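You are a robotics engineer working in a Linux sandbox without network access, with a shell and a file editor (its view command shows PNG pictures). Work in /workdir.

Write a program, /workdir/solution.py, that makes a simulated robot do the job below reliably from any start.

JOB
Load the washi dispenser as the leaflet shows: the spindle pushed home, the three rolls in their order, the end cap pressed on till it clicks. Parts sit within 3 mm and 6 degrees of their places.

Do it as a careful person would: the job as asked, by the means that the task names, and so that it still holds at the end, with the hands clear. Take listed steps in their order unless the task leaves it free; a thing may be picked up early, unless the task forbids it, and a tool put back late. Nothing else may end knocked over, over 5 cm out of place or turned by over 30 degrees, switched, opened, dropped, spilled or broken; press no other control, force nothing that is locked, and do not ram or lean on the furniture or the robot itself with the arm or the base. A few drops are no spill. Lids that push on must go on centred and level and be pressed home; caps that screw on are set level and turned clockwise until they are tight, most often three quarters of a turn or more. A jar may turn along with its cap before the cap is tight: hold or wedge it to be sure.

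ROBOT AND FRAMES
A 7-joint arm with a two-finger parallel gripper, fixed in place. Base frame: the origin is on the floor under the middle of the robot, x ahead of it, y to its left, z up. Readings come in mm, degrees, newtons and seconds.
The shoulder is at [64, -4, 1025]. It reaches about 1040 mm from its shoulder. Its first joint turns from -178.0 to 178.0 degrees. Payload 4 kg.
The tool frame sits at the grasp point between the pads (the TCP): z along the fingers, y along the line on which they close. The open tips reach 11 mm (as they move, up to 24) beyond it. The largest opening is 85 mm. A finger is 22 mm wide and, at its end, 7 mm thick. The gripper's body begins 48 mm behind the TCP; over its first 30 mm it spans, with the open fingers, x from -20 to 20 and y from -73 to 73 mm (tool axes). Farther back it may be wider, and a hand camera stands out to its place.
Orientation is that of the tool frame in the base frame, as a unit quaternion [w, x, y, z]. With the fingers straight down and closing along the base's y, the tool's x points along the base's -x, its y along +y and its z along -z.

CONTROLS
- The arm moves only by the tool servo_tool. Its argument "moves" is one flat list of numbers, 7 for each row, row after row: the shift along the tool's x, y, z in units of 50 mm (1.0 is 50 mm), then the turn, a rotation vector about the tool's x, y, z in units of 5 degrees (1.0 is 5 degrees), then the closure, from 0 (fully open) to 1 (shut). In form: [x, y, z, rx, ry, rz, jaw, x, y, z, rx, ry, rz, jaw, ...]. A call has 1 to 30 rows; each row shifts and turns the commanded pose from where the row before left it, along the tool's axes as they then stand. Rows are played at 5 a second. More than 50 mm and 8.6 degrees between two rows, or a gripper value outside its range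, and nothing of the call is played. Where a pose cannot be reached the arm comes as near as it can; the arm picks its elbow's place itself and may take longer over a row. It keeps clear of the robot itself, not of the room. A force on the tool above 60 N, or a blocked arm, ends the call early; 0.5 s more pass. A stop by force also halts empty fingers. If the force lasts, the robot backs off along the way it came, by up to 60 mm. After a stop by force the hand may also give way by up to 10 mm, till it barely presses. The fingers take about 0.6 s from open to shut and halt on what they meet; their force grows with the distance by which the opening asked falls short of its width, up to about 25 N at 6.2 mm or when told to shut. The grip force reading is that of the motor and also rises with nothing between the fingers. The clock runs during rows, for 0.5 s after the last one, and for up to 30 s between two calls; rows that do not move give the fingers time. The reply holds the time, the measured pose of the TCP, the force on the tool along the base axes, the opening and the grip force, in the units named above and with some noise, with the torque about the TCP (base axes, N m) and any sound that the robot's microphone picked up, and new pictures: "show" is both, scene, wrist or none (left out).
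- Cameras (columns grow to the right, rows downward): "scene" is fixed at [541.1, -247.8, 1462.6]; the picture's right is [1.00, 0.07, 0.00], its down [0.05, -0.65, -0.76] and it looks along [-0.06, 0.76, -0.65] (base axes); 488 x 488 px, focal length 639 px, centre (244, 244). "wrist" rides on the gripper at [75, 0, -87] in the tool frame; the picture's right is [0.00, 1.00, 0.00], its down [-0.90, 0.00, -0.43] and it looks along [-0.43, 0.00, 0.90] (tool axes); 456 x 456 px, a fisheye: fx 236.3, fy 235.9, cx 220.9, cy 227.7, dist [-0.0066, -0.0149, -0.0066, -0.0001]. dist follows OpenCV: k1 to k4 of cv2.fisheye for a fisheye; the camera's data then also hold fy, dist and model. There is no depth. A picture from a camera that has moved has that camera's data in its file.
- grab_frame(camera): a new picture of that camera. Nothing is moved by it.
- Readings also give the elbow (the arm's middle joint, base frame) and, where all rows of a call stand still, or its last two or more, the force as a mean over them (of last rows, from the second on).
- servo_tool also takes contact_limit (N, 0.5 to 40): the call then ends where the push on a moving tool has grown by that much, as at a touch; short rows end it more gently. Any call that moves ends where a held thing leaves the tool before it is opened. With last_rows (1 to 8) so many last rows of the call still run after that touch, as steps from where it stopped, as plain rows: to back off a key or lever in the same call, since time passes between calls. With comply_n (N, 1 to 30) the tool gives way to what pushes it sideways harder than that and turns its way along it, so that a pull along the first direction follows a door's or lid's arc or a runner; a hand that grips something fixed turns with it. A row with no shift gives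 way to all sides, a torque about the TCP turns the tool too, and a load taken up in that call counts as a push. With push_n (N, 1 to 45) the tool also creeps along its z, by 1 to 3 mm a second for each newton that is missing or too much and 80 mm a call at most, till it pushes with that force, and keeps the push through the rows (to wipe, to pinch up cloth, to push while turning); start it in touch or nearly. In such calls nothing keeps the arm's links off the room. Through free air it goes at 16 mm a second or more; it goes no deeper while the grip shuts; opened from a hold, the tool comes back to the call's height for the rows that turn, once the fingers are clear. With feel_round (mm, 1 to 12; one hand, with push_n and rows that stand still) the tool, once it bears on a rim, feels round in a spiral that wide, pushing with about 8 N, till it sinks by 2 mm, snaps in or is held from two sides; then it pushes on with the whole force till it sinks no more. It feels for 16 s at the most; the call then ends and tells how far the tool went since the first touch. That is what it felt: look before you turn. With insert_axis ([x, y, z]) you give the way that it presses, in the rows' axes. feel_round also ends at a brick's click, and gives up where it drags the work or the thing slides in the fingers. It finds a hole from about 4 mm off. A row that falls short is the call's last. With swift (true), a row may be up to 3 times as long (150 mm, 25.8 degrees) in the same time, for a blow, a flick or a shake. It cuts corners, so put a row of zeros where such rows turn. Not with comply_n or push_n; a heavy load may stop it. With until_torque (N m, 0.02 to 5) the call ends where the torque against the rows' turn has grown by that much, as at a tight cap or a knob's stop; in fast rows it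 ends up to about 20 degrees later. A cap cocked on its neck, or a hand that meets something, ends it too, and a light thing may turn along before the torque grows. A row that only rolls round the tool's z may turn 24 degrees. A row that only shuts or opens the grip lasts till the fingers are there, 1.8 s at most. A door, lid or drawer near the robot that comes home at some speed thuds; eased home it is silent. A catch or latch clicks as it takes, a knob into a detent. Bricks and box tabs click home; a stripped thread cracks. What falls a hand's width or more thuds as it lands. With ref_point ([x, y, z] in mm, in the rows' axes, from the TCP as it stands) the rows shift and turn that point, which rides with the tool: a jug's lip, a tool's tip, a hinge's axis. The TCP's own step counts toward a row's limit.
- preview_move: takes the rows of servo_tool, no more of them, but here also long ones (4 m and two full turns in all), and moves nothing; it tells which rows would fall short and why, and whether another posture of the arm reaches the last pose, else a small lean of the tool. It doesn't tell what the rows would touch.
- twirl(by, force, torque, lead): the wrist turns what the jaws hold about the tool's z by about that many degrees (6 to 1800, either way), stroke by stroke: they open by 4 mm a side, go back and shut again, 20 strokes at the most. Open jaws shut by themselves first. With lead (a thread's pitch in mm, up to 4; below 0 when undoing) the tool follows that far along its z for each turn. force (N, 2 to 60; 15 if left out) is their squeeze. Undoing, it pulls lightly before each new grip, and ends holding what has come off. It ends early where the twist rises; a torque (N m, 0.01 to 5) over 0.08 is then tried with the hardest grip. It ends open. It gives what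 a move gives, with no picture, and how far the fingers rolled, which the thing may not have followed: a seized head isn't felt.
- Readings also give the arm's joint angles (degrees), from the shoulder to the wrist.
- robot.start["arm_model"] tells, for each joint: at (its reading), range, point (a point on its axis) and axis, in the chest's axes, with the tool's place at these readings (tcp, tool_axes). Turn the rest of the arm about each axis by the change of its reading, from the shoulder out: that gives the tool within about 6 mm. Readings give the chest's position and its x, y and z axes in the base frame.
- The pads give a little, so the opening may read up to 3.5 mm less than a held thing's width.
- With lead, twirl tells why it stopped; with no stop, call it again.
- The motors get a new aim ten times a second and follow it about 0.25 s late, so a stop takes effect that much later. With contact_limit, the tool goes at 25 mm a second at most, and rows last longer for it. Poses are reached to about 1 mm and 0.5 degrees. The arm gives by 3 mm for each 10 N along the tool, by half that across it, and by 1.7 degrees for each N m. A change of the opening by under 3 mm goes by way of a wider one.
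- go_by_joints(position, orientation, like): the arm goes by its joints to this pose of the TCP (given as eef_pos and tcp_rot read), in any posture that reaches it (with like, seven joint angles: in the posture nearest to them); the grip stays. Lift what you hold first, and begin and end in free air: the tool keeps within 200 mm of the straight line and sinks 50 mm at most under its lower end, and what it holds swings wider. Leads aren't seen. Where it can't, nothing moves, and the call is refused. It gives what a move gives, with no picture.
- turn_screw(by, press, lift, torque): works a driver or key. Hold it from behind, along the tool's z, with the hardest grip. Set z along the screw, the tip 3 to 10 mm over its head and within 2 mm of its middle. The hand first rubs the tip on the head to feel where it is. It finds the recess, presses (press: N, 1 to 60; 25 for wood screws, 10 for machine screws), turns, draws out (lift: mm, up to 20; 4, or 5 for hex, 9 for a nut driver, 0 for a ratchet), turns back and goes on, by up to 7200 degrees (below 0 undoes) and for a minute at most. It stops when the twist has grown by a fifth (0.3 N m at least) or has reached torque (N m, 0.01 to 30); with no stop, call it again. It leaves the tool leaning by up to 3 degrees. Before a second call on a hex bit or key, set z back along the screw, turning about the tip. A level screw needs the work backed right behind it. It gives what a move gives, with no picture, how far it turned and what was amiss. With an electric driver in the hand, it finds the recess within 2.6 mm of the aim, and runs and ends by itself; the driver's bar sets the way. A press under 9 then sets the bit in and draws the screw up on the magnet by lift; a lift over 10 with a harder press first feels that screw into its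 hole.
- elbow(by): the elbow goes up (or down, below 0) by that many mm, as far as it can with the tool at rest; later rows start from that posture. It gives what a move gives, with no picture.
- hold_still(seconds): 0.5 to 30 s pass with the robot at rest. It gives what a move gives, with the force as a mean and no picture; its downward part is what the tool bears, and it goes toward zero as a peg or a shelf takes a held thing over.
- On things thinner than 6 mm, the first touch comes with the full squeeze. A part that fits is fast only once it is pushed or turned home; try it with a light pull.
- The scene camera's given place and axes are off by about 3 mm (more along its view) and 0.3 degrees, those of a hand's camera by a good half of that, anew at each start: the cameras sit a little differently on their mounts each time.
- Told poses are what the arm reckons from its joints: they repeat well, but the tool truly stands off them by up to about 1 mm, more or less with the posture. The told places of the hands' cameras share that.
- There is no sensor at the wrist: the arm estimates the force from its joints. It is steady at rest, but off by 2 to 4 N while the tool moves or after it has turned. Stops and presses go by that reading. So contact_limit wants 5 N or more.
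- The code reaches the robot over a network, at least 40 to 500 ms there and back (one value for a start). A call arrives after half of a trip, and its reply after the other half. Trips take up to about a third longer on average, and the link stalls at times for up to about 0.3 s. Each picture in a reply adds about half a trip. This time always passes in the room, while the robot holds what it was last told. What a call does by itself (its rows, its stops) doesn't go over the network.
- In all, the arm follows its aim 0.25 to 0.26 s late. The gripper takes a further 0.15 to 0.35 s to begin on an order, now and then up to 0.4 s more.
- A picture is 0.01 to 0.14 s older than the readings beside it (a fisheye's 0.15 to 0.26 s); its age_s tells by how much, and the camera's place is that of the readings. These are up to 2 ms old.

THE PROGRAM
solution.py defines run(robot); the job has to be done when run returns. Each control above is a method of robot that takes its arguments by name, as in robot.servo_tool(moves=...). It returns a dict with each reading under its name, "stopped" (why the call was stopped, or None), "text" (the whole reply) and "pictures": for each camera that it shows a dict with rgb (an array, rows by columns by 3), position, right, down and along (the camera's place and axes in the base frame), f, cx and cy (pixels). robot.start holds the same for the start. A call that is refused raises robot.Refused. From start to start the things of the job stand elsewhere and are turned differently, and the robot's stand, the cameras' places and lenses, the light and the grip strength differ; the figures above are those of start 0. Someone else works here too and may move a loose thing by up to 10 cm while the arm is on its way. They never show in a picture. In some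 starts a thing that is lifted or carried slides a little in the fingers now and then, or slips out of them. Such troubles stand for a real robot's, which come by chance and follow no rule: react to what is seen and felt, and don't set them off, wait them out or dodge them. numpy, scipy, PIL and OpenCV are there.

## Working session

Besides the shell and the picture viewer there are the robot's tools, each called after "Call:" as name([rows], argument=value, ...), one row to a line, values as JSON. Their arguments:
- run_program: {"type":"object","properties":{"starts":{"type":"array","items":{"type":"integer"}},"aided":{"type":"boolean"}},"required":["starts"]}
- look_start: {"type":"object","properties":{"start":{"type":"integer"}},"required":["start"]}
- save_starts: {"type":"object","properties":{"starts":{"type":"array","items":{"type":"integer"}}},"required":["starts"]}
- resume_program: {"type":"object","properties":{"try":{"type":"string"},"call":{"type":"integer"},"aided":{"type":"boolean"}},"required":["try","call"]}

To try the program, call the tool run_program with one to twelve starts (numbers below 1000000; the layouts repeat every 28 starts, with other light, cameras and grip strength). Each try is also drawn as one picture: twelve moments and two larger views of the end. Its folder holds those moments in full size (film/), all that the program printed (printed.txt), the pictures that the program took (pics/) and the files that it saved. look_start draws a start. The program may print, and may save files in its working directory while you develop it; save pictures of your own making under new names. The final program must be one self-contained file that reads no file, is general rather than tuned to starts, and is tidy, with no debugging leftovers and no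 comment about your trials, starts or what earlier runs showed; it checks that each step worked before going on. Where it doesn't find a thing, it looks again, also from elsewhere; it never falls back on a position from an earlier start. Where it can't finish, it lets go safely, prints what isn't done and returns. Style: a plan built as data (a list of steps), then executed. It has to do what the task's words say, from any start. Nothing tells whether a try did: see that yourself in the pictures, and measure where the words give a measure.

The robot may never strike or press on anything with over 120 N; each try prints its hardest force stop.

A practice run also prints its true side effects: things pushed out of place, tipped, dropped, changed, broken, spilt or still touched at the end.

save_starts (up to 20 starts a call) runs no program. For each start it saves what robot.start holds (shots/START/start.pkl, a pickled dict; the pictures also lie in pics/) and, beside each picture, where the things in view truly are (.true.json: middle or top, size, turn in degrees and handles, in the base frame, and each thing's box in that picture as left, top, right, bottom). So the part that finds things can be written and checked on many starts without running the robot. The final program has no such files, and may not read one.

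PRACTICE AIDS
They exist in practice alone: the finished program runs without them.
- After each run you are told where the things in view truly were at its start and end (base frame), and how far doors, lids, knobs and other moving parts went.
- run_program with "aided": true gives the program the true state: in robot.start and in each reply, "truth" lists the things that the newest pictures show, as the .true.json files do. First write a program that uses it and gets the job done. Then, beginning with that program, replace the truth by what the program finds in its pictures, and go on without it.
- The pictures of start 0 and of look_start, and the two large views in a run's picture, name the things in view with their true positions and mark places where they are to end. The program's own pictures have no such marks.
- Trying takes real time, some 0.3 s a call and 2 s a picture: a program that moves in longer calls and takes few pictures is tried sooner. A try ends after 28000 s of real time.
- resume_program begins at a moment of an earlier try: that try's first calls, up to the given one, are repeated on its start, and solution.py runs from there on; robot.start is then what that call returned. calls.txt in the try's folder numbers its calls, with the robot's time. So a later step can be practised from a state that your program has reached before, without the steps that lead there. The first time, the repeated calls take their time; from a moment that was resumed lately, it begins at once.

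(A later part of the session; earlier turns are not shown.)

View /workdir/runs/028_start4009/film.png

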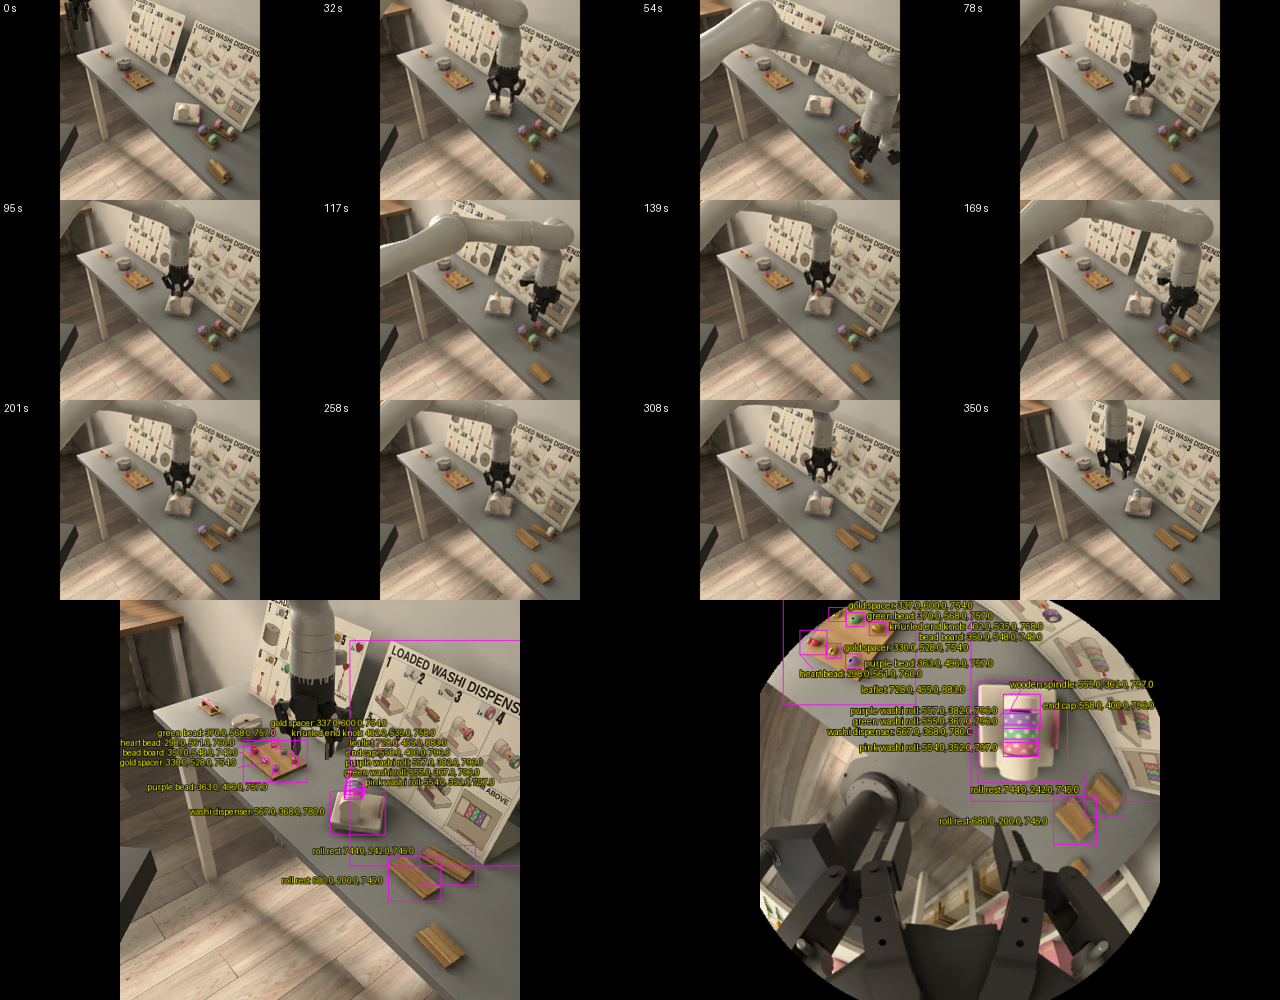

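View /workdir/v/final12.png

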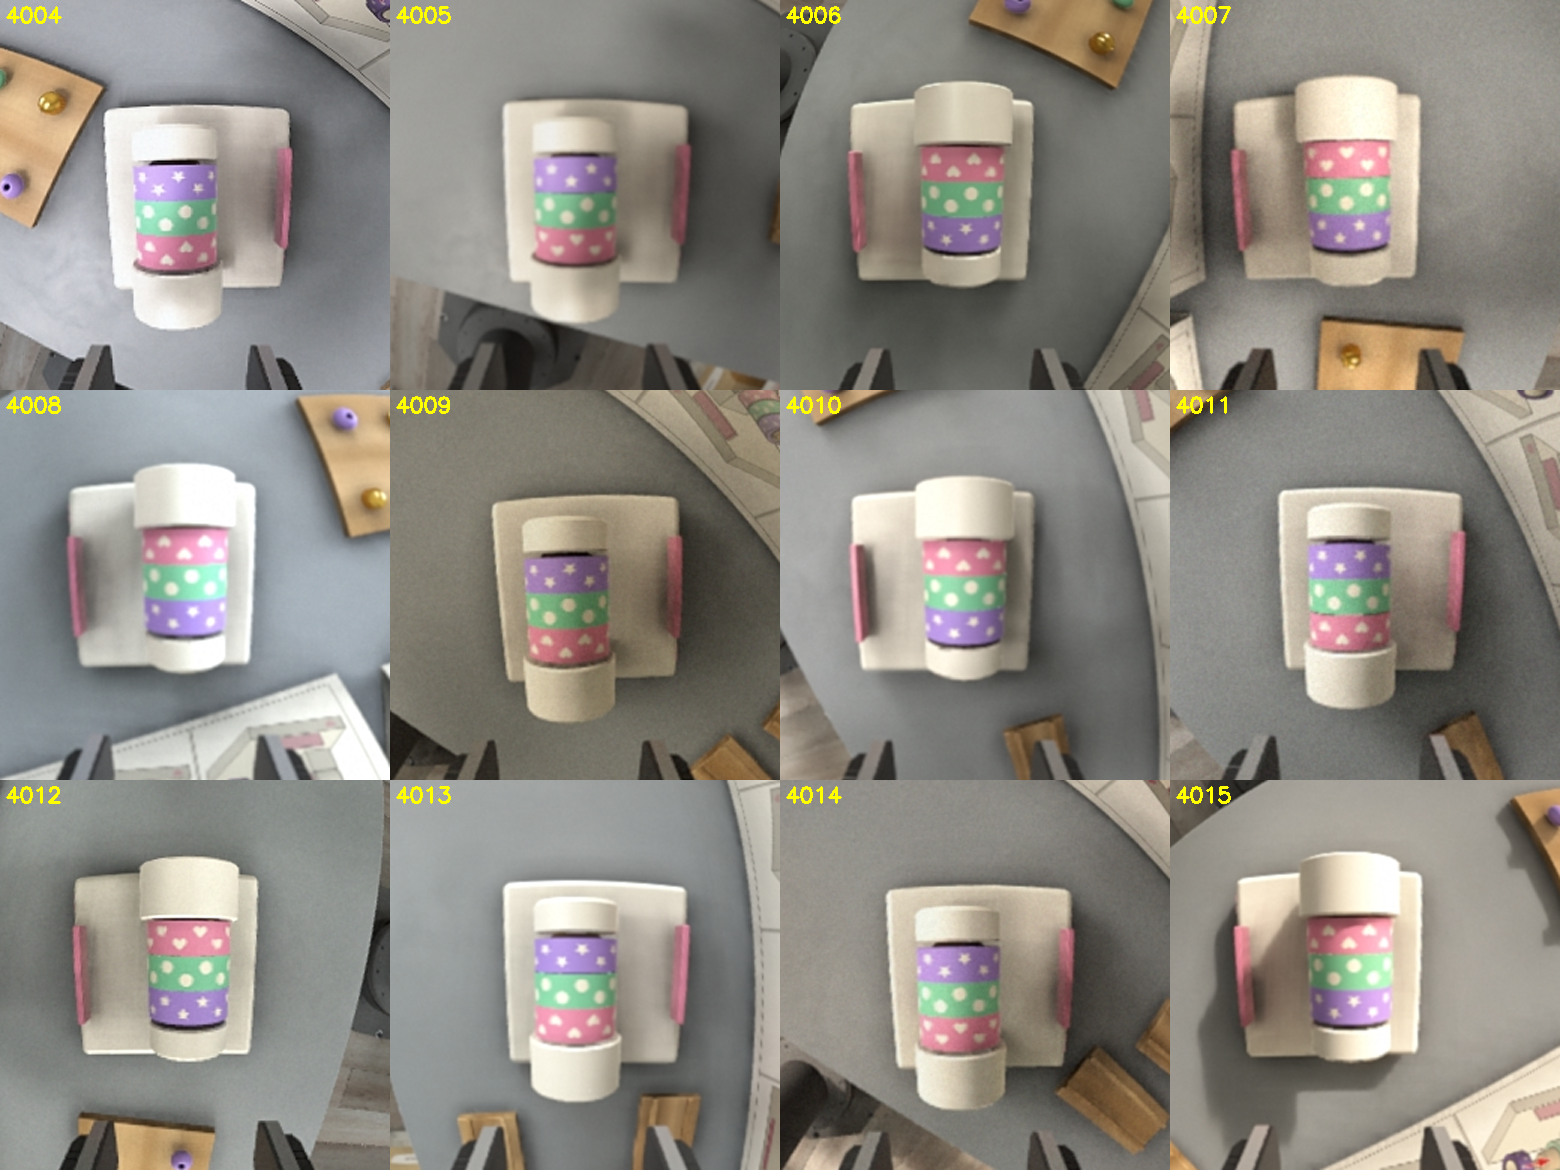

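Call:
run_program(starts=[4016,4017,4018,4019,4020,4021,4022,4023])

```text
start 4016: the program ran to its end; ended at 334 s after 173 calls; force stops 0; side effects: none; picture: runs/029_start4016/film.png
truly, at the start (base frame, mm): washi dispenser middle [400.0, 428.0, 780.0], turned 129.0 degrees; wooden spindle middle [716.0, 84.0, 760.0], turned 38.0 degrees; pink washi roll middle [590.0, 299.0, 767.0], turned -110.0 degrees; green washi roll middle [530.0, 185.0, 767.0], turned 31.0 degrees; purple washi roll middle [502.0, 232.0, 767.0], turned 31.0 degrees; end cap middle [641.0, 278.0, 767.0], turned 69.0 degrees; purple bead middle [292.0, 496.0, 757.0], turned -45.0 degrees; gold spacer middle [259.0, 528.0, 754.0], turned -45.0 degrees; knurled end knob middle [332.0, 535.0, 758.0], turned -135.0 degrees; heart bead middle [227.0, 561.0, 760.0], turned -45.0 degrees; bead board middle [279.0, 548.0, 748.0], turned -45.0 degrees; green bead middle [299.0, 568.0, 757.0], turned -45.0 degrees; gold spacer middle [266.0, 600.0, 754.0], turned -45.0 degrees; roll rest middle [517.0, 209.0, 745.0], turned -59.0 degrees; leaflet middle [648.0, 464.0, 883.0], turned -50.0 degrees
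truly, at the end (base frame, mm): washi dispenser middle [400.0, 428.0, 780.0], turned 129.0 degrees; wooden spindle middle [394.0, 415.0, 797.0], turned -47.0 degrees; pink washi roll middle [401.0, 406.0, 796.0], turned -48.0 degrees; green washi roll middle [391.0, 418.0, 796.0], turned 29.0 degrees; purple washi roll middle [382.0, 430.0, 796.0], turned 10.0 degrees; end cap middle [371.0, 444.0, 796.0], turned -29.0 degrees; purple bead middle [292.0, 496.0, 757.0], turned -45.0 degrees; knurled end knob middle [332.0, 535.0, 758.0], turned -135.0 degrees; roll rest middle [517.0, 210.0, 745.0], turned -58.0 degrees; gold spacer middle [259.0, 528.0, 754.0], turned -45.0 degrees; bead board middle [279.0, 548.0, 748.0], turned -45.0 degrees; green bead middle [299.0, 568.0, 757.0], turned -45.0 degrees; heart bead middle [227.0, 561.0, 760.0], turned -45.0 degrees; leaflet middle [648.0, 464.0, 883.0], turned -50.0 degrees; roll rest middle [616.0, 290.0, 745.0], turned -20.0 degrees; gold spacer middle [266.0, 600.0, 754.0], turned -45.0 degrees
The dispenser is loaded.

start 4017: the program ran to its end; ended at 333 s after 174 calls; force stops 0; side effects: none; picture: runs/029_start4017/film.png
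truly, at the start (base frame, mm): washi dispenser middle [398.0, 432.0, 780.0], turned -97.0 degrees; wooden spindle middle [685.0, 122.0, 760.0], turned 22.0 degrees; pink washi roll middle [580.0, 307.0, 767.0], turned -113.0 degrees; green washi roll middle [547.0, 167.0, 767.0], turned 36.0 degrees; purple washi roll middle [514.0, 212.0, 767.0], turned 36.0 degrees; end cap middle [630.0, 284.0, 767.0], turned 67.0 degrees; roll rest middle [531.0, 190.0, 745.0], turned -54.0 degrees; spindle rest middle [688.0, 117.0, 745.0], turned -68.0 degrees; roll rest middle [605.0, 295.0, 745.0], turned -23.0 degrees
truly, at the end (base frame, mm): washi dispenser middle [398.0, 432.0, 780.0], turned -97.0 degrees; wooden spindle middle [411.0, 437.0, 797.0], turned 63.0 degrees; pink washi roll middle [412.0, 447.0, 796.0], turned 62.0 degrees; green washi roll middle [410.0, 432.0, 796.0], turned 60.0 degrees; purple washi roll middle [408.0, 416.0, 795.0], turned 61.0 degrees; end cap middle [406.0, 399.0, 796.0], turned 72.0 degrees; knurled end knob middle [296.0, 571.0, 758.0], turned -135.0 degrees; purple bead middle [257.0, 531.0, 757.0], turned -45.0 degrees; green bead middle [264.0, 603.0, 757.0], turned -45.0 degrees; gold spacer middle [224.0, 564.0, 754.0], turned -45.0 degrees; bead board middle [244.0, 583.0, 748.0], turned -45.0 degrees; heart bead middle [192.0, 596.0, 760.0], turned -45.0 degrees; gold spacer middle [231.0, 636.0, 754.0], turned -45.0 degrees; leaflet middle [600.0, 489.0, 883.0], turned -45.0 degrees; marble pen holder middle [148.0, 700.0, 762.0], turned -45.0 degrees; leaflet middle [292.0, 844.0, 883.0], turned -45.0 degrees
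The dispenser is loaded.

start 4018: the program ran to its end; ended at 576 s after 264 calls; force stops 0; side effects: none; picture: runs/029_start4018/film.png
truly, at the start (base frame, mm): washi dispenser middle [512.0, 471.0, 780.0], turned 150.0 degrees; wooden spindle middle [728.0, 153.0, 760.0], turned 83.0 degrees; pink washi roll middle [636.0, 445.0, 767.0], turned -128.0 degrees; green washi roll middle [677.0, 279.0, 767.0], turned 47.0 degrees; purple washi roll middle [637.0, 316.0, 767.0], turned 47.0 degrees; end cap middle [679.0, 410.0, 767.0], turned 52.0 degrees; roll rest middle [658.0, 298.0, 745.0], turned -43.0 degrees
truly, at the end (base frame, mm): washi dispenser middle [512.0, 471.0, 780.0], turned 150.0 degrees; wooden spindle middle [512.0, 457.0, 797.0], turned -112.0 degrees; pink washi roll middle [521.0, 452.0, 797.0], turned -112.0 degrees; green washi roll middle [508.0, 459.0, 796.0], turned 42.0 degrees; purple washi roll middle [495.0, 467.0, 796.0], turned 51.0 degrees; end cap middle [479.0, 475.0, 796.0], turned 56.0 degrees; roll rest middle [657.0, 427.0, 745.0], turned -38.0 degrees; roll rest middle [658.0, 298.0, 745.0], turned -43.0 degrees; leaflet middle [677.0, 591.0, 883.0], turned -45.0 degrees; purple bead middle [327.0, 602.0, 757.0], turned -45.0 degrees; knurled end knob middle [367.0, 641.0, 758.0], turned -135.0 degrees; spindle rest middle [734.0, 153.0, 745.0], turned -7.0 degrees; green bead middle [334.0, 674.0, 757.0], turned -45.0 degrees; bead board middle [315.0, 654.0, 748.0], turned -45.0 degrees
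end cap: it did not stay on the dispenser
end cap: it could not be made out clearly
end cap: it could not be made out clearly
The dispenser is loaded.

start 4019: the program ran to its end; ended at 348 s after 188 calls; force stops 0; side effects: none; picture: runs/029_start4019/film.png
truly, at the start (base frame, mm): washi dispenser middle [435.0, 496.0, 780.0], turned -168.0 degrees; pink washi roll middle [586.0, 418.0, 767.0], turned -144.0 degrees; green washi roll middle [534.0, 305.0, 767.0], turned 21.0 degrees; purple washi roll middle [515.0, 357.0, 767.0], turned 21.0 degrees; end cap middle [616.0, 373.0, 767.0], turned 35.0 degrees; heart bead middle [227.0, 631.0, 760.0], turned -45.0 degrees; gold spacer middle [260.0, 599.0, 754.0], turned -45.0 degrees; purple bead middle [292.0, 566.0, 757.0], turned -45.0 degrees; bead board middle [279.0, 619.0, 748.0], turned -45.0 degrees; green bead middle [299.0, 639.0, 757.0], turned -45.0 degrees; gold spacer middle [267.0, 671.0, 754.0], turned -45.0 degrees; knurled end knob middle [332.0, 606.0, 758.0], turned -135.0 degrees; marble pen holder middle [184.0, 735.0, 762.0], turned -45.0 degrees
truly, at the end (base frame, mm): washi dispenser middle [435.0, 496.0, 780.0], turned -168.0 degrees; wooden spindle middle [444.0, 485.0, 797.0], turned -56.0 degrees; pink washi roll middle [454.0, 487.0, 796.0], turned -62.0 degrees; green washi roll middle [440.0, 484.0, 796.0], turned 55.0 degrees; purple washi roll middle [425.0, 481.0, 796.0], turned 48.0 degrees; end cap middle [408.0, 477.0, 796.0], turned 84.0 degrees; roll rest middle [525.0, 331.0, 745.0], turned -69.0 degrees; purple bead middle [292.0, 566.0, 757.0], turned -45.0 degrees; roll rest middle [601.0, 396.0, 745.0], turned -55.0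 degrees; knurled end knob middle [332.0, 606.0, 758.0], turned -135.0 degrees; leaflet middle [650.0, 529.0, 883.0], turned -42.0 degrees; gold spacer middle [260.0, 599.0, 754.0], turned -45.0 degrees; bead board middle [279.0, 619.0, 748.0], turned -45.0 degrees; green bead middle [299.0, 639.0, 757.0], turned -45.0 degrees; heart bead middle [227.0, 631.0, 760.0], turned -45.0 degrees; gold spacer middle [267.0, 671.0, 754.0], turned -45.0 degrees
The dispenser is loaded.

start 4020: the program ran to its end; ended at 316 s after 182 calls; force stops 0; side effects: none; picture: runs/029_start4020/film.png
truly, at the start (base frame, mm): washi dispenser middle [399.0, 429.0, 780.0], turned 1.0 degrees; wooden spindle middle [617.0, 97.0, 760.0], turned 75.0 degrees; pink washi roll middle [577.0, 314.0, 767.0], turned -122.0 degrees; green washi roll middle [560.0, 212.0, 767.0], turned 34.0 degrees; purple washi roll middle [530.0, 258.0, 767.0], turned 34.0 degrees; end cap middle [623.0, 283.0, 767.0], turned 58.0 degrees; purple bead middle [257.0, 531.0, 757.0], turned -45.0 degrees; gold spacer middle [224.0, 564.0, 754.0], turned -45.0 degrees; heart bead middle [192.0, 596.0, 760.0], turned -45.0 degrees; bead board middle [244.0, 583.0, 748.0], turned -45.0 degrees; knurled end knob middle [296.0, 571.0, 758.0], turned -135.0 degrees; green bead middle [264.0, 603.0, 757.0], turned -45.0 degrees
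truly, at the end (base frame, mm): washi dispenser middle [399.0, 429.0, 780.0], turned 1.0 degrees; pink washi roll middle [382.0, 441.0, 797.0], turned -100.0 degrees; green washi roll middle [397.0, 441.0, 796.0], turned 168.0 degrees; purple washi roll middle [412.0, 442.0, 795.0], turned 180.0 degrees; end cap middle [429.0, 442.0, 796.0], turned 119.0 degrees; leaflet middle [619.0, 483.0, 883.0], turned -50.0 degrees; roll rest middle [544.0, 235.0, 745.0], turned -57.0 degrees; roll rest middle [600.0, 298.0, 745.0], turned -32.0 degrees; purple bead middle [257.0, 531.0, 757.0], turned -45.0 degrees; knurled end knob middle [296.0, 571.0, 758.0], turned -135.0 degrees; green bead middle [264.0, 603.0, 757.0], turned -45.0 degrees; gold spacer middle [224.0, 564.0, 754.0], turned -45.0 degrees; bead board middle [244.0, 583.0, 748.0], turned -45.0 degrees; spindle rest middle [623.0, 96.0, 745.0], turned -15.0 degrees; heart bead middle [192.0, 596.0, 760.0], turned -45.0 degrees; gold spacer middle [231.0, 636.0, 754.0], turned -45.0 degrees
The dispenser is loaded.

start 4021: the program ran to its end; ended at 319 s after 182 calls; force stops 0; side effects: none; picture: runs/029_start4021/film.png
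truly, at the start (base frame, mm): washi dispenser middle [509.0, 368.0, 780.0], turned 6.0 degrees; wooden spindle middle [833.0, 207.0, 760.0], turned 11.0 degrees; pink washi roll middle [600.0, 288.0, 767.0], turned -110.0 degrees; green washi roll middle [589.0, 134.0, 767.0], turned 10.0 degrees; purple washi roll middle [579.0, 188.0, 767.0], turned 10.0 degrees; end cap middle [651.0, 268.0, 767.0], turned 70.0 degrees; purple bead middle [292.0, 496.0, 757.0], turned -45.0 degrees; gold spacer middle [260.0, 528.0, 754.0], turned -45.0 degrees; heart bead middle [227.0, 561.0, 760.0], turned -45.0 degrees; knurled end knob middle [332.0, 535.0, 758.0], turned -135.0 degrees; bead board middle [279.0, 548.0, 748.0], turned -45.0 degrees; green bead middle [299.0, 568.0, 757.0], turned -45.0 degrees; gold spacer middle [267.0, 600.0, 754.0], turned -45.0 degrees; marble pen holder middle [184.0, 665.0, 762.0], turned -45.0 degrees
truly, at the end (base frame, mm): washi dispenser middle [508.0, 368.0, 780.0], turned 7.0 degrees; pink washi roll middle [490.0, 378.0, 797.0], turned -91.0 degrees; green washi roll middle [505.0, 379.0, 796.0], turned 107.0 degrees; purple washi roll middle [521.0, 381.0, 796.0], turned 120.0 degrees; end cap middle [538.0, 383.0, 796.0], turned -114.0 degrees; leaflet middle [675.0, 451.0, 883.0], turned -46.0 degrees; roll rest middle [625.0, 277.0, 745.0], turned -20.0 degrees; roll rest middle [585.0, 161.0, 745.0], turned -79.0 degrees; spindle rest middle [834.0, 201.0, 745.0], turned -79.0 degrees; knurled end knob middle [332.0, 535.0, 758.0], turned -135.0 degrees; purple bead middle [292.0, 496.0, 757.0], turned -45.0 degrees; green bead middle [299.0, 568.0, 757.0], turned -45.0 degrees; gold spacer middle [260.0, 528.0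, 754.0], turned -45.0 degrees; bead board middle [279.0, 548.0, 748.0], turned -45.0 degrees
The dispenser is loaded.

start 4022: the program ran to its end; ended at 318 s after 195 calls; force stops 0; side effects: none; picture: runs/029_start4022/film.png
truly, at the start (base frame, mm): washi dispenser middle [426.0, 422.0, 780.0], turned -66.0 degrees; wooden spindle middle [696.0, 132.0, 760.0], turned 25.0 degrees; pink washi roll middle [639.0, 310.0, 767.0], turned -130.0 degrees; green washi roll middle [608.0, 217.0, 767.0], turned 31.0 degrees; purple washi roll middle [579.0, 264.0, 767.0], turned 31.0 degrees; end cap middle [680.0, 272.0, 767.0], turned 49.0 degrees; roll rest middle [594.0, 241.0, 745.0], turned -59.0 degrees; roll rest middle [659.0, 291.0, 745.0], turned -40.0 degrees; leaflet middle [668.0, 502.0, 883.0], turned -41.0 degrees; spindle rest middle [699.0, 127.0, 745.0], turned -65.0 degrees; purple bead middle [327.0, 531.0, 757.0], turned -45.0 degrees; knurled end knob middle [367.0, 571.0, 758.0], turned -135.0 degrees
truly, at the end (base frame, mm): washi dispenser middle [426.0, 422.0, 780.0], turned -66.0 degrees; pink washi roll middle [431.0, 442.0, 797.0], turned -166.0 degrees; green washi roll middle [438.0, 428.0, 796.0], turned 43.0 degrees; purple washi roll middle [444.0, 414.0, 795.0], turned 40.0 degrees; end cap middle [451.0, 399.0, 796.0], turned 175.0 degrees; purple bead middle [327.0, 531.0, 757.0], turned -45.0 degrees; knurled end knob middle [367.0, 571.0, 758.0], turned -135.0 degrees; roll rest middle [595.0, 241.0, 745.0], turned -59.0 degrees; gold spacer middle [295.0, 564.0, 754.0], turned -45.0 degrees; bead board middle [315.0, 583.0, 748.0], turned -45.0 degrees; green bead middle [334.0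, 603.0, 757.0], turned -45.0 degrees; leaflet middle [668.0, 502.0, 883.0], turned -41.0 degrees; heart bead middle [262.0, 596.0, 760.0], turned -45.0 degrees; roll rest middle [659.0, 291.0, 745.0], turned -40.0 degrees; gold spacer middle [302.0, 636.0, 754.0], turned -45.0 degrees; spindle rest middle [699.0, 127.0, 745.0], turned -65.0 degrees
pink roll: it is 25.5 mm off its place
The dispenser is loaded.

start 4023: the program ran to its end; ended at 310 s after 179 calls; force stops 0; side effects: none; picture: runs/029_start4023/film.png
truly, at the start (base frame, mm): washi dispenser middle [466.0, 418.0, 780.0], turned -58.0 degrees; wooden spindle middle [756.0, 269.0, 760.0], turned 65.0 degrees; pink washi roll middle [610.0, 380.0, 767.0], turned -141.0 degrees; green washi roll middle [590.0, 230.0, 767.0], turned 25.0 degrees; purple washi roll middle [567.0, 280.0, 767.0], turned 25.0 degrees; end cap middle [643.0, 336.0, 767.0], turned 38.0 degrees; roll rest middle [579.0, 256.0, 745.0], turned -65.0 degrees; roll rest middle [626.0, 358.0, 745.0], turned -51.0 degrees; leaflet middle [628.0, 556.0, 883.0], turned -49.0 degrees; spindle rest middle [762.0, 267.0, 745.0], turned -25.0 degrees; purple bead middle [292.0, 566.0, 757.0], turned -45.0 degrees
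truly, at the end (base frame, mm): washi dispenser middle [466.0, 418.0, 780.0], turned -58.0 degrees; wooden spindle middle [474.0, 430.0, 797.0], turned -154.0 degrees; pink washi roll middle [468.0, 439.0, 797.0], turned -153.0 degrees; green washi roll middle [476.0, 426.0, 796.0], turned 60.0 degrees; purple washi roll middle [484.0, 413.0, 795.0], turned 66.0 degrees; end cap middle [493.0, 398.0, 796.0], turned -172.0 degrees; roll rest middle [577.0, 255.0, 745.0], turned -66.0 degrees; roll rest middle [626.0, 358.0, 745.0], turned -52.0 degrees; leaflet middle [628.0, 556.0, 883.0], turned -49.0 degrees; purple bead middle [292.0, 566.0, 757.0], turned -45.0 degrees; knurled end knob middle [332.0, 606.0, 758.0], turned -135.0 degrees; gold spacer middle [259.0, 599.0, 754.0], turned -45.0 degrees; spindle rest middle [762.0, 267.0, 745.0], turned -25.0 degrees; bead board middle [279.0, 619.0, 748.0], turned -45.0 degrees; green bead middle [299.0, 639.0, 757.0], turned -45.0 degrees
The dispenser is loaded.
```

Call:
run_program(starts=[4024,4025,4026,4027,4028,4029,4030,4031])

```text
start 4024: the program ran to its end; ended at 331 s after 180 calls; force stops 0; side effects: none; picture: runs/030_start4024/film.png
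truly, at the start (base frame, mm): washi dispenser middle [561.0, 324.0, 780.0], turned 170.0 degrees; wooden spindle middle [807.0, 176.0, 760.0], turned 64.0 degrees; pink washi roll middle [654.0, 225.0, 767.0], turned -130.0 degrees; green washi roll middle [573.0, 134.0, 767.0], turned 53.0 degrees; purple washi roll middle [529.0, 167.0, 767.0], turned 53.0 degrees; end cap middle [695.0, 189.0, 767.0], turned 50.0 degrees; leaflet middle [672.0, 451.0, 883.0], turned -46.0 degrees; roll rest middle [551.0, 152.0, 745.0], turned -37.0 degrees; purple bead middle [327.0, 460.0, 757.0], turned -45.0 degrees; knurled end knob middle [367.0, 500.0, 758.0], turned -135.0 degrees; roll rest middle [674.0, 207.0, 745.0], turned -40.0 degrees; gold spacer middle [295.0, 493.0, 754.0], turned -45.0 degrees; green bead middle [334.0, 533.0, 757.0], turned -45.0 degrees; bead board middle [315.0, 513.0, 748.0], turned -45.0 degrees; heart bead middle [262.0, 525.0, 760.0], turned -45.0 degrees; gold spacer middle [302.0, 565.0, 754.0], turned -45.0 degrees
truly, at the end (base frame, mm): washi dispenser middle [561.0, 324.0, 780.0], turned 170.0 degrees; wooden spindle middle [565.0, 310.0, 797.0], turned 71.0 degrees; pink washi roll middle [576.0, 309.0, 797.0], turned -91.0 degrees; green washi roll middle [561.0, 311.0, 796.0], turned 46.0 degrees; purple washi roll middle [546.0, 314.0, 796.0], turned 56.0 degrees; end cap middle [528.0, 317.0, 796.0], turned 10.0 degrees; roll rest middle [675.0, 208.0, 745.0], turned -40.0 degrees; roll rest middle [552.0, 152.0, 745.0], turned -36.0 degrees; leaflet middle [672.0, 451.0, 883.0], turned -46.0 degrees; spindle rest middle [813.0, 174.0, 745.0], turned -25.0 degrees; purple bead middle [327.0, 460.0, 757.0], turned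 -45.0 degrees; knurled end knob middle [367.0, 500.0, 758.0], turned -135.0 degrees; green bead middle [334.0, 533.0, 757.0], turned -45.0 degrees; gold spacer middle [295.0, 493.0, 754.0], turned -45.0 degrees; bead board middle [315.0, 513.0, 748.0], turned -45.0 degrees
The dispenser is loaded.

start 4025: the program ran to its end; ended at 334 s after 177 calls; force stops 0; side effects: none; picture: runs/030_start4025/film.png
truly, at the start (base frame, mm): washi dispenser middle [481.0, 311.0, 780.0], turned 125.0 degrees; wooden spindle middle [668.0, 84.0, 760.0], turned 34.0 degrees; pink washi roll middle [635.0, 231.0, 767.0], turned -149.0 degrees; green washi roll middle [599.0, 142.0, 767.0], turned 66.0 degrees; purple washi roll middle [549.0, 164.0, 767.0], turned 66.0 degrees; end cap middle [662.0, 183.0, 767.0], turned 30.0 degrees; roll rest middle [574.0, 154.0, 745.0], turned -24.0 degrees; spindle rest middle [672.0, 80.0, 745.0], turned -56.0 degrees; roll rest middle [648.0, 207.0, 745.0], turned -59.0 degrees
truly, at the end (base frame, mm): washi dispenser middle [481.0, 311.0, 780.0], turned 125.0 degrees; wooden spindle middle [475.0, 298.0, 797.0], turned -138.0 degrees; pink washi roll middle [481.0, 290.0, 796.0], turned -137.0 degrees; green washi roll middle [472.0, 302.0, 796.0], turned -22.0 degrees; purple washi roll middle [464.0, 314.0, 796.0], turned -16.0 degrees; end cap middle [453.0, 329.0, 796.0], turned 10.0 degrees; roll rest middle [574.0, 152.0, 745.0], turned -24.0 degrees; roll rest middle [648.0, 206.0, 745.0], turned -60.0 degrees; leaflet middle [613.0, 439.0, 883.0], turned -42.0 degrees; spindle rest middle [672.0, 80.0, 745.0], turned -56.0 degrees; purple bead middle [257.0, 460.0, 757.0], turned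 -45.0 degrees; knurled end knob middle [296.0, 500.0, 758.0], turned -135.0 degrees; bead board middle [244.0, 513.0, 748.0], turned -45.0 degrees; green bead middle [264.0, 533.0, 757.0], turned -45.0 degrees
The dispenser is loaded.

start 4026: the program ran to its end; ended at 326 s after 186 calls; force stops 0; side effects: none; picture: runs/030_start4026/film.png
truly, at the start (base frame, mm): washi dispenser middle [430.0, 505.0, 780.0], turned 120.0 degrees; wooden spindle middle [633.0, 232.0, 760.0], turned 38.0 degrees; pink washi roll middle [654.0, 320.0, 767.0], turned -122.0 degrees; green washi roll middle [508.0, 280.0, 767.0], turned 43.0 degrees; purple washi roll middle [471.0, 320.0, 767.0], turned 43.0 degrees; end cap middle [700.0, 290.0, 767.0], turned 58.0 degrees; diary middle [691.0, -322.0, 1184.0], turned -135.0 degrees; diary middle [664.0, -348.0, 1180.0], turned -135.0 degrees; spindle rest middle [637.0, 227.0, 745.0], turned -52.0 degrees; roll rest middle [490.0, 301.0, 745.0], turned -47.0 degrees
truly, at the end (base frame, mm): washi dispenser middle [430.0, 505.0, 780.0], turned 120.0 degrees; wooden spindle middle [423.0, 493.0, 797.0], turned -86.0 degrees; pink washi roll middle [428.0, 484.0, 797.0], turned -133.0 degrees; green washi roll middle [420.0, 497.0, 796.0], turned 23.0 degrees; purple washi roll middle [412.0, 510.0, 796.0], turned -9.0 degrees; end cap middle [403.0, 525.0, 796.0], turned 18.0 degrees; purple bead middle [292.0, 566.0, 757.0], turned -45.0 degrees; roll rest middle [489.0, 300.0, 745.0], turned -46.0 degrees; knurled end knob middle [332.0, 606.0, 758.0], turned -135.0 degrees; gold spacer middle [259.0, 599.0, 754.0], turned -45.0 degrees; bead board middle [279.0, 619.0, 748.0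], turned -45.0 degrees; green bead middle [299.0, 639.0, 757.0], turned -45.0 degrees; leaflet middle [659.0, 539.0, 883.0], turned -46.0 degrees; heart bead middle [227.0, 631.0, 760.0], turned -45.0 degrees; gold spacer middle [266.0, 671.0, 754.0], turned -45.0 degrees; roll rest middle [677.0, 306.0, 745.0], turned -32.0 degrees
The dispenser is loaded.

start 4027: the program ran to its end; ended at 396 s after 207 calls; force stops 0; side effects: none; picture: runs/030_start4027/film.png
truly, at the start (base frame, mm): washi dispenser middle [575.0, 355.0, 780.0], turned 176.0 degrees; wooden spindle middle [722.0, 95.0, 760.0], turned 43.0 degrees; pink washi roll middle [685.0, 293.0, 767.0], turned -148.0 degrees; green washi roll middle [662.0, 192.0, 767.0], turned 57.0 degrees; purple washi roll middle [616.0, 222.0, 767.0], turned 57.0 degrees; end cap middle [713.0, 246.0, 767.0], turned 32.0 degrees; roll rest middle [640.0, 208.0, 745.0], turned -33.0 degrees; spindle rest middle [727.0, 91.0, 745.0], turned -47.0 degrees
truly, at the end (base frame, mm): washi dispenser middle [575.0, 355.0, 780.0], turned 176.0 degrees; pink washi roll middle [591.0, 341.0, 797.0], turned -78.0 degrees; green washi roll middle [576.0, 343.0, 796.0], turned 73.0 degrees; purple washi roll middle [560.0, 344.0, 796.0], turned 72.0 degrees; end cap middle [543.0, 345.0, 796.0], turned 32.0 degrees; roll rest middle [640.0, 209.0, 745.0], turned -33.0 degrees; roll rest middle [700.0, 270.0, 745.0], turned -58.0 degrees; leaflet middle [693.0, 486.0, 883.0], turned -48.0 degrees; spindle rest middle [727.0, 91.0, 745.0], turned -47.0 degrees; knurled end knob middle [367.0, 571.0, 758.0], turned -135.0 degrees; bead board middle [315.0, 583.0, 748.0], turned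 -45.0 degrees; green bead middle [334.0, 603.0, 757.0], turned -45.0 degrees
end cap: it sits badly in the fingers
The dispenser is loaded.

start 4028: the program ran to its end; ended at 426 s after 220 calls; force stops 0; side effects: none; picture: runs/030_start4028/film.png
truly, at the start (base frame, mm): washi dispenser middle [513.0, 315.0, 780.0], turned -147.0 degrees; wooden spindle middle [765.0, 138.0, 760.0], turned 46.0 degrees; pink washi roll middle [663.0, 243.0, 767.0], turned -151.0 degrees; green washi roll middle [664.0, 52.0, 767.0], turned 41.0 degrees; purple washi roll middle [628.0, 93.0, 767.0], turned 41.0 degrees; end cap middle [688.0, 194.0, 767.0], turned 29.0 degrees; heart bead middle [298.0, 490.0, 760.0], turned -45.0 degrees; purple bead middle [363.0, 425.0, 757.0], turned -45.0 degrees; gold spacer middle [330.0, 458.0, 754.0], turned -45.0 degrees; bead board middle [350.0, 477.0, 748.0], turned -45.0 degrees; green bead middle [370.0, 497.0, 757.0], turned -45.0 degrees; knurled end knob middle [402.0, 465.0, 758.0], turned -135.0 degrees; gold spacer middle [337.0, 530.0, 754.0], turned -45.0 degrees; marble pen holder middle [254.0, 594.0, 762.0], turned -45.0 degrees
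truly, at the end (base frame, mm): washi dispenser middle [516.0, 317.0, 780.0], turned -146.0 degrees; pink washi roll middle [537.0, 316.0, 797.0], turned 124.0 degrees; green washi roll middle [524.0, 308.0, 796.0], turned 117.0 degrees; purple washi roll middle [512.0, 300.0, 796.0], turned 91.0 degrees; end cap middle [497.0, 289.0, 796.0], turned 113.0 degrees; roll rest middle [675.0, 218.0, 745.0], turned -61.0 degrees; leaflet middle [688.0, 401.0, 883.0], turned -48.0 degrees; roll rest middle [645.0, 71.0, 745.0], turned -49.0 degrees; purple bead middle [364.0, 423.0, 757.0], turned -45.0 degrees; knurled end knob middle [405.0, 461.0, 758.0], turned -135.0 degrees; spindle rest middle [770.0, 134.0, 745.0], turned -44.0 degrees; gold spacer middle [332.0, 455.0, 754.0], turned -45.0 degrees; bead board middle [352.0, 475.0, 748.0], turned -45.0 degrees; green bead middle [371.0, 495.0, 757.0], turned -45.0 degrees; heart bead middle [299.0, 488.0, 760.0], turned -45.0 degrees; gold spacer middle [339.0, 527.0, 754.0], turned -45.0 degrees
pink roll: the arm did not get there (stopped in row 4: the held thing left the tool; the commanded pose is now the measured one)
The dispenser is loaded.

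start 4029: the program ran to its end; ended at 377 s after 176 calls; force stops 0; side effects: none; picture: runs/030_start4029/film.png
truly, at the start (base frame, mm): washi dispenser middle [483.0, 359.0, 780.0], turned -118.0 degrees; wooden spindle middle [671.0, 129.0, 760.0], turned 55.0 degrees; pink washi roll middle [679.0, 295.0, 767.0], turned -140.0 degrees; green washi roll middle [604.0, 234.0, 767.0], turned 81.0 degrees; purple washi roll middle [550.0, 243.0, 767.0], turned 81.0 degrees; end cap middle [713.0, 251.0, 767.0], turned 39.0 degrees; roll rest middle [577.0, 240.0, 745.0], turned -9.0 degrees; leaflet middle [705.0, 440.0, 883.0], turned -45.0 degrees; roll rest middle [696.0, 273.0, 745.0], turned -50.0 degrees; spindle rest middle [677.0, 126.0, 745.0], turned -35.0 degrees; purple bead middle [327.0, 531.0, 757.0], turned -45.0 degrees; knurled end knob middle [367.0, 571.0, 758.0], turned -135.0 degrees; gold spacer middle [295.0, 564.0, 754.0], turned -45.0 degrees
truly, at the end (base frame, mm): washi dispenser middle [483.0, 359.0, 780.0], turned -118.0 degrees; pink washi roll middle [502.0, 368.0, 797.0], turned 135.0 degrees; green washi roll middle [495.0, 355.0, 796.0], turned 109.0 degrees; purple washi roll middle [488.0, 341.0, 795.0], turned 92.0 degrees; end cap middle [480.0, 326.0, 796.0], turned 34.0 degrees; purple bead middle [327.0, 531.0, 757.0], turned -45.0 degrees; roll rest middle [577.0, 237.0, 745.0], turned -9.0 degrees; knurled end knob middle [367.0, 571.0, 758.0], turned -135.0 degrees; gold spacer middle [295.0, 564.0, 754.0], turned -45.0 degrees; bead board middle [315.0, 583.0, 748.0], turned -45.0 degrees; leaflet middle [705.0, 440.0, 883.0], turned -45.0 degrees; green bead middle [334.0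, 603.0, 757.0], turned -45.0 degrees; heart bead middle [262.0, 596.0, 760.0], turned -45.0 degrees; roll rest middle [695.0, 272.0, 745.0], turned -50.0 degrees; gold spacer middle [302.0, 636.0, 754.0], turned -45.0 degrees; spindle rest middle [677.0, 126.0, 745.0], turned -35.0 degrees
The dispenser is loaded.

start 4030: the program ran to its end; ended at 345 s after 175 calls; force stops 0; side effects: none; picture: runs/030_start4030/film.png
truly, at the start (base frame, mm): washi dispenser middle [494.0, 419.0, 780.0], turned -131.0 degrees; wooden spindle middle [706.0, 88.0, 760.0], turned 9.0 degrees; pink washi roll middle [633.0, 340.0, 767.0], turned -159.0 degrees; green washi roll middle [620.0, 154.0, 767.0], turned 53.0 degrees; purple washi roll middle [576.0, 187.0, 767.0], turned 53.0 degrees; end cap middle [651.0, 288.0, 767.0], turned 20.0 degrees; purple bead middle [292.0, 496.0, 757.0], turned -45.0 degrees; knurled end knob middle [332.0, 535.0, 758.0], turned -135.0 degrees; gold spacer middle [260.0, 528.0, 754.0], turned -45.0 degrees; bead board middle [279.0, 548.0, 748.0], turned -45.0 degrees; green bead middle [299.0, 568.0, 757.0], turned -45.0 degrees; heart bead middle [227.0, 561.0, 760.0], turned -45.0 degrees; roll rest middle [599.0, 171.0, 745.0], turned -37.0 degrees; leaflet middle [647.0, 493.0, 883.0], turned -45.0 degrees; gold spacer middle [267.0, 600.0, 754.0], turned -45.0 degrees; roll rest middle [642.0, 313.0, 745.0], turned -69.0 degrees
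truly, at the end (base frame, mm): washi dispenser middle [494.0, 419.0, 780.0], turned -131.0 degrees; wooden spindle middle [507.0, 416.0, 797.0], turned 9.0 degrees; pink washi roll middle [514.0, 423.0, 797.0], turned 136.0 degrees; green washi roll middle [504.0, 412.0, 796.0], turned 130.0 degrees; purple washi roll middle [494.0, 400.0, 796.0], turned 130.0 degrees; end cap middle [482.0, 387.0, 796.0], turned 129.0 degrees; leaflet middle [647.0, 493.0, 883.0], turned -45.0 degrees; knurled end knob middle [332.0, 535.0, 758.0], turned -135.0 degrees; purple bead middle [292.0, 496.0, 757.0], turned -45.0 degrees; green bead middle [299.0, 568.0, 757.0], turned -45.0 degrees; bead board middle [279.0, 548.0, 748.0], turned -45.0 degrees; gold spacer middle [260.0, 528.0, 754.0], turned -45.0 degrees; gold spacer middle [267.0, 600.0, 754.0], turned -45.0 degrees; roll rest middle [642.0, 314.0, 745.0], turned -69.0 degrees; heart bead middle [227.0, 561.0, 760.0], turned -45.0 degrees; leaflet middle [328.0, 809.0, 883.0], turned -45.0 degrees
The dispenser is loaded.

start 4031: the program ran to its end; ended at 654 s after 294 calls; force stops 0; side effects: wd green on the floor; picture: runs/030_start4031/film.png
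truly, at the start (base frame, mm): washi dispenser middle [497.0, 385.0, 780.0], turned -120.0 degrees; wooden spindle middle [631.0, 109.0, 760.0], turned 42.0 degrees; pink washi roll middle [692.0, 242.0, 767.0], turned -133.0 degrees; green washi roll middle [587.0, 248.0, 767.0], turned 13.0 degrees; purple washi roll middle [575.0, 302.0, 767.0], turned 13.0 degrees; end cap middle [732.0, 203.0, 767.0], turned 47.0 degrees; spindle rest middle [635.0, 105.0, 745.0], turned -48.0 degrees; diary middle [700.0, -454.0, 1180.0], turned -135.0 degrees
truly, at the end (base frame, mm): washi dispenser middle [497.0, 385.0, 780.0], turned -120.0 degrees; wooden spindle middle [511.0, 385.0, 797.0], turned 143.0 degrees; pink washi roll middle [516.0, 394.0, 797.0], turned -24.0 degrees; heart bead middle [262.0, 525.0, 760.0], turned -45.0 degrees; gold spacer middle [302.0, 565.0, 754.0], turned -45.0 degrees; marble pen holder middle [219.0, 629.0, 762.0], turned -45.0 degrees; gold spacer middle [295.0, 493.0, 754.0], turned -45.0 degrees; green bead middle [334.0, 533.0, 757.0], turned -45.0 degrees; bead board middle [315.0, 513.0, 748.0], turned -45.0 degrees; purple bead middle [327.0, 460.0, 757.0], turned -45.0 degrees; knurled end knob middle [367.0, 500.0, 758.0], turned -135.0 degrees; leaflet middle [363.0, 773.0, 883.0], turned -45.0 degrees; pen barrel middle [95.0, 732.0, 761.0], turned 135.0 degrees; pen rest middle [74.0, 753.0, 750.0], turned -45.0 degrees
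green roll: the arm did not get there (stopped in row 7: the held thing left the tool; the commanded pose is now the measured one)
green roll: the green roll is nowhere to be seen
green roll: the green roll is nowhere to be seen
green roll: the green roll is nowhere to be seen
green roll: the green roll is nowhere to be seen
green roll: the green roll is nowhere to be seen
green roll: the green roll is nowhere to be seen
green roll: the green roll is nowhere to be seen
Not loaded: green roll, purple roll, end cap
```

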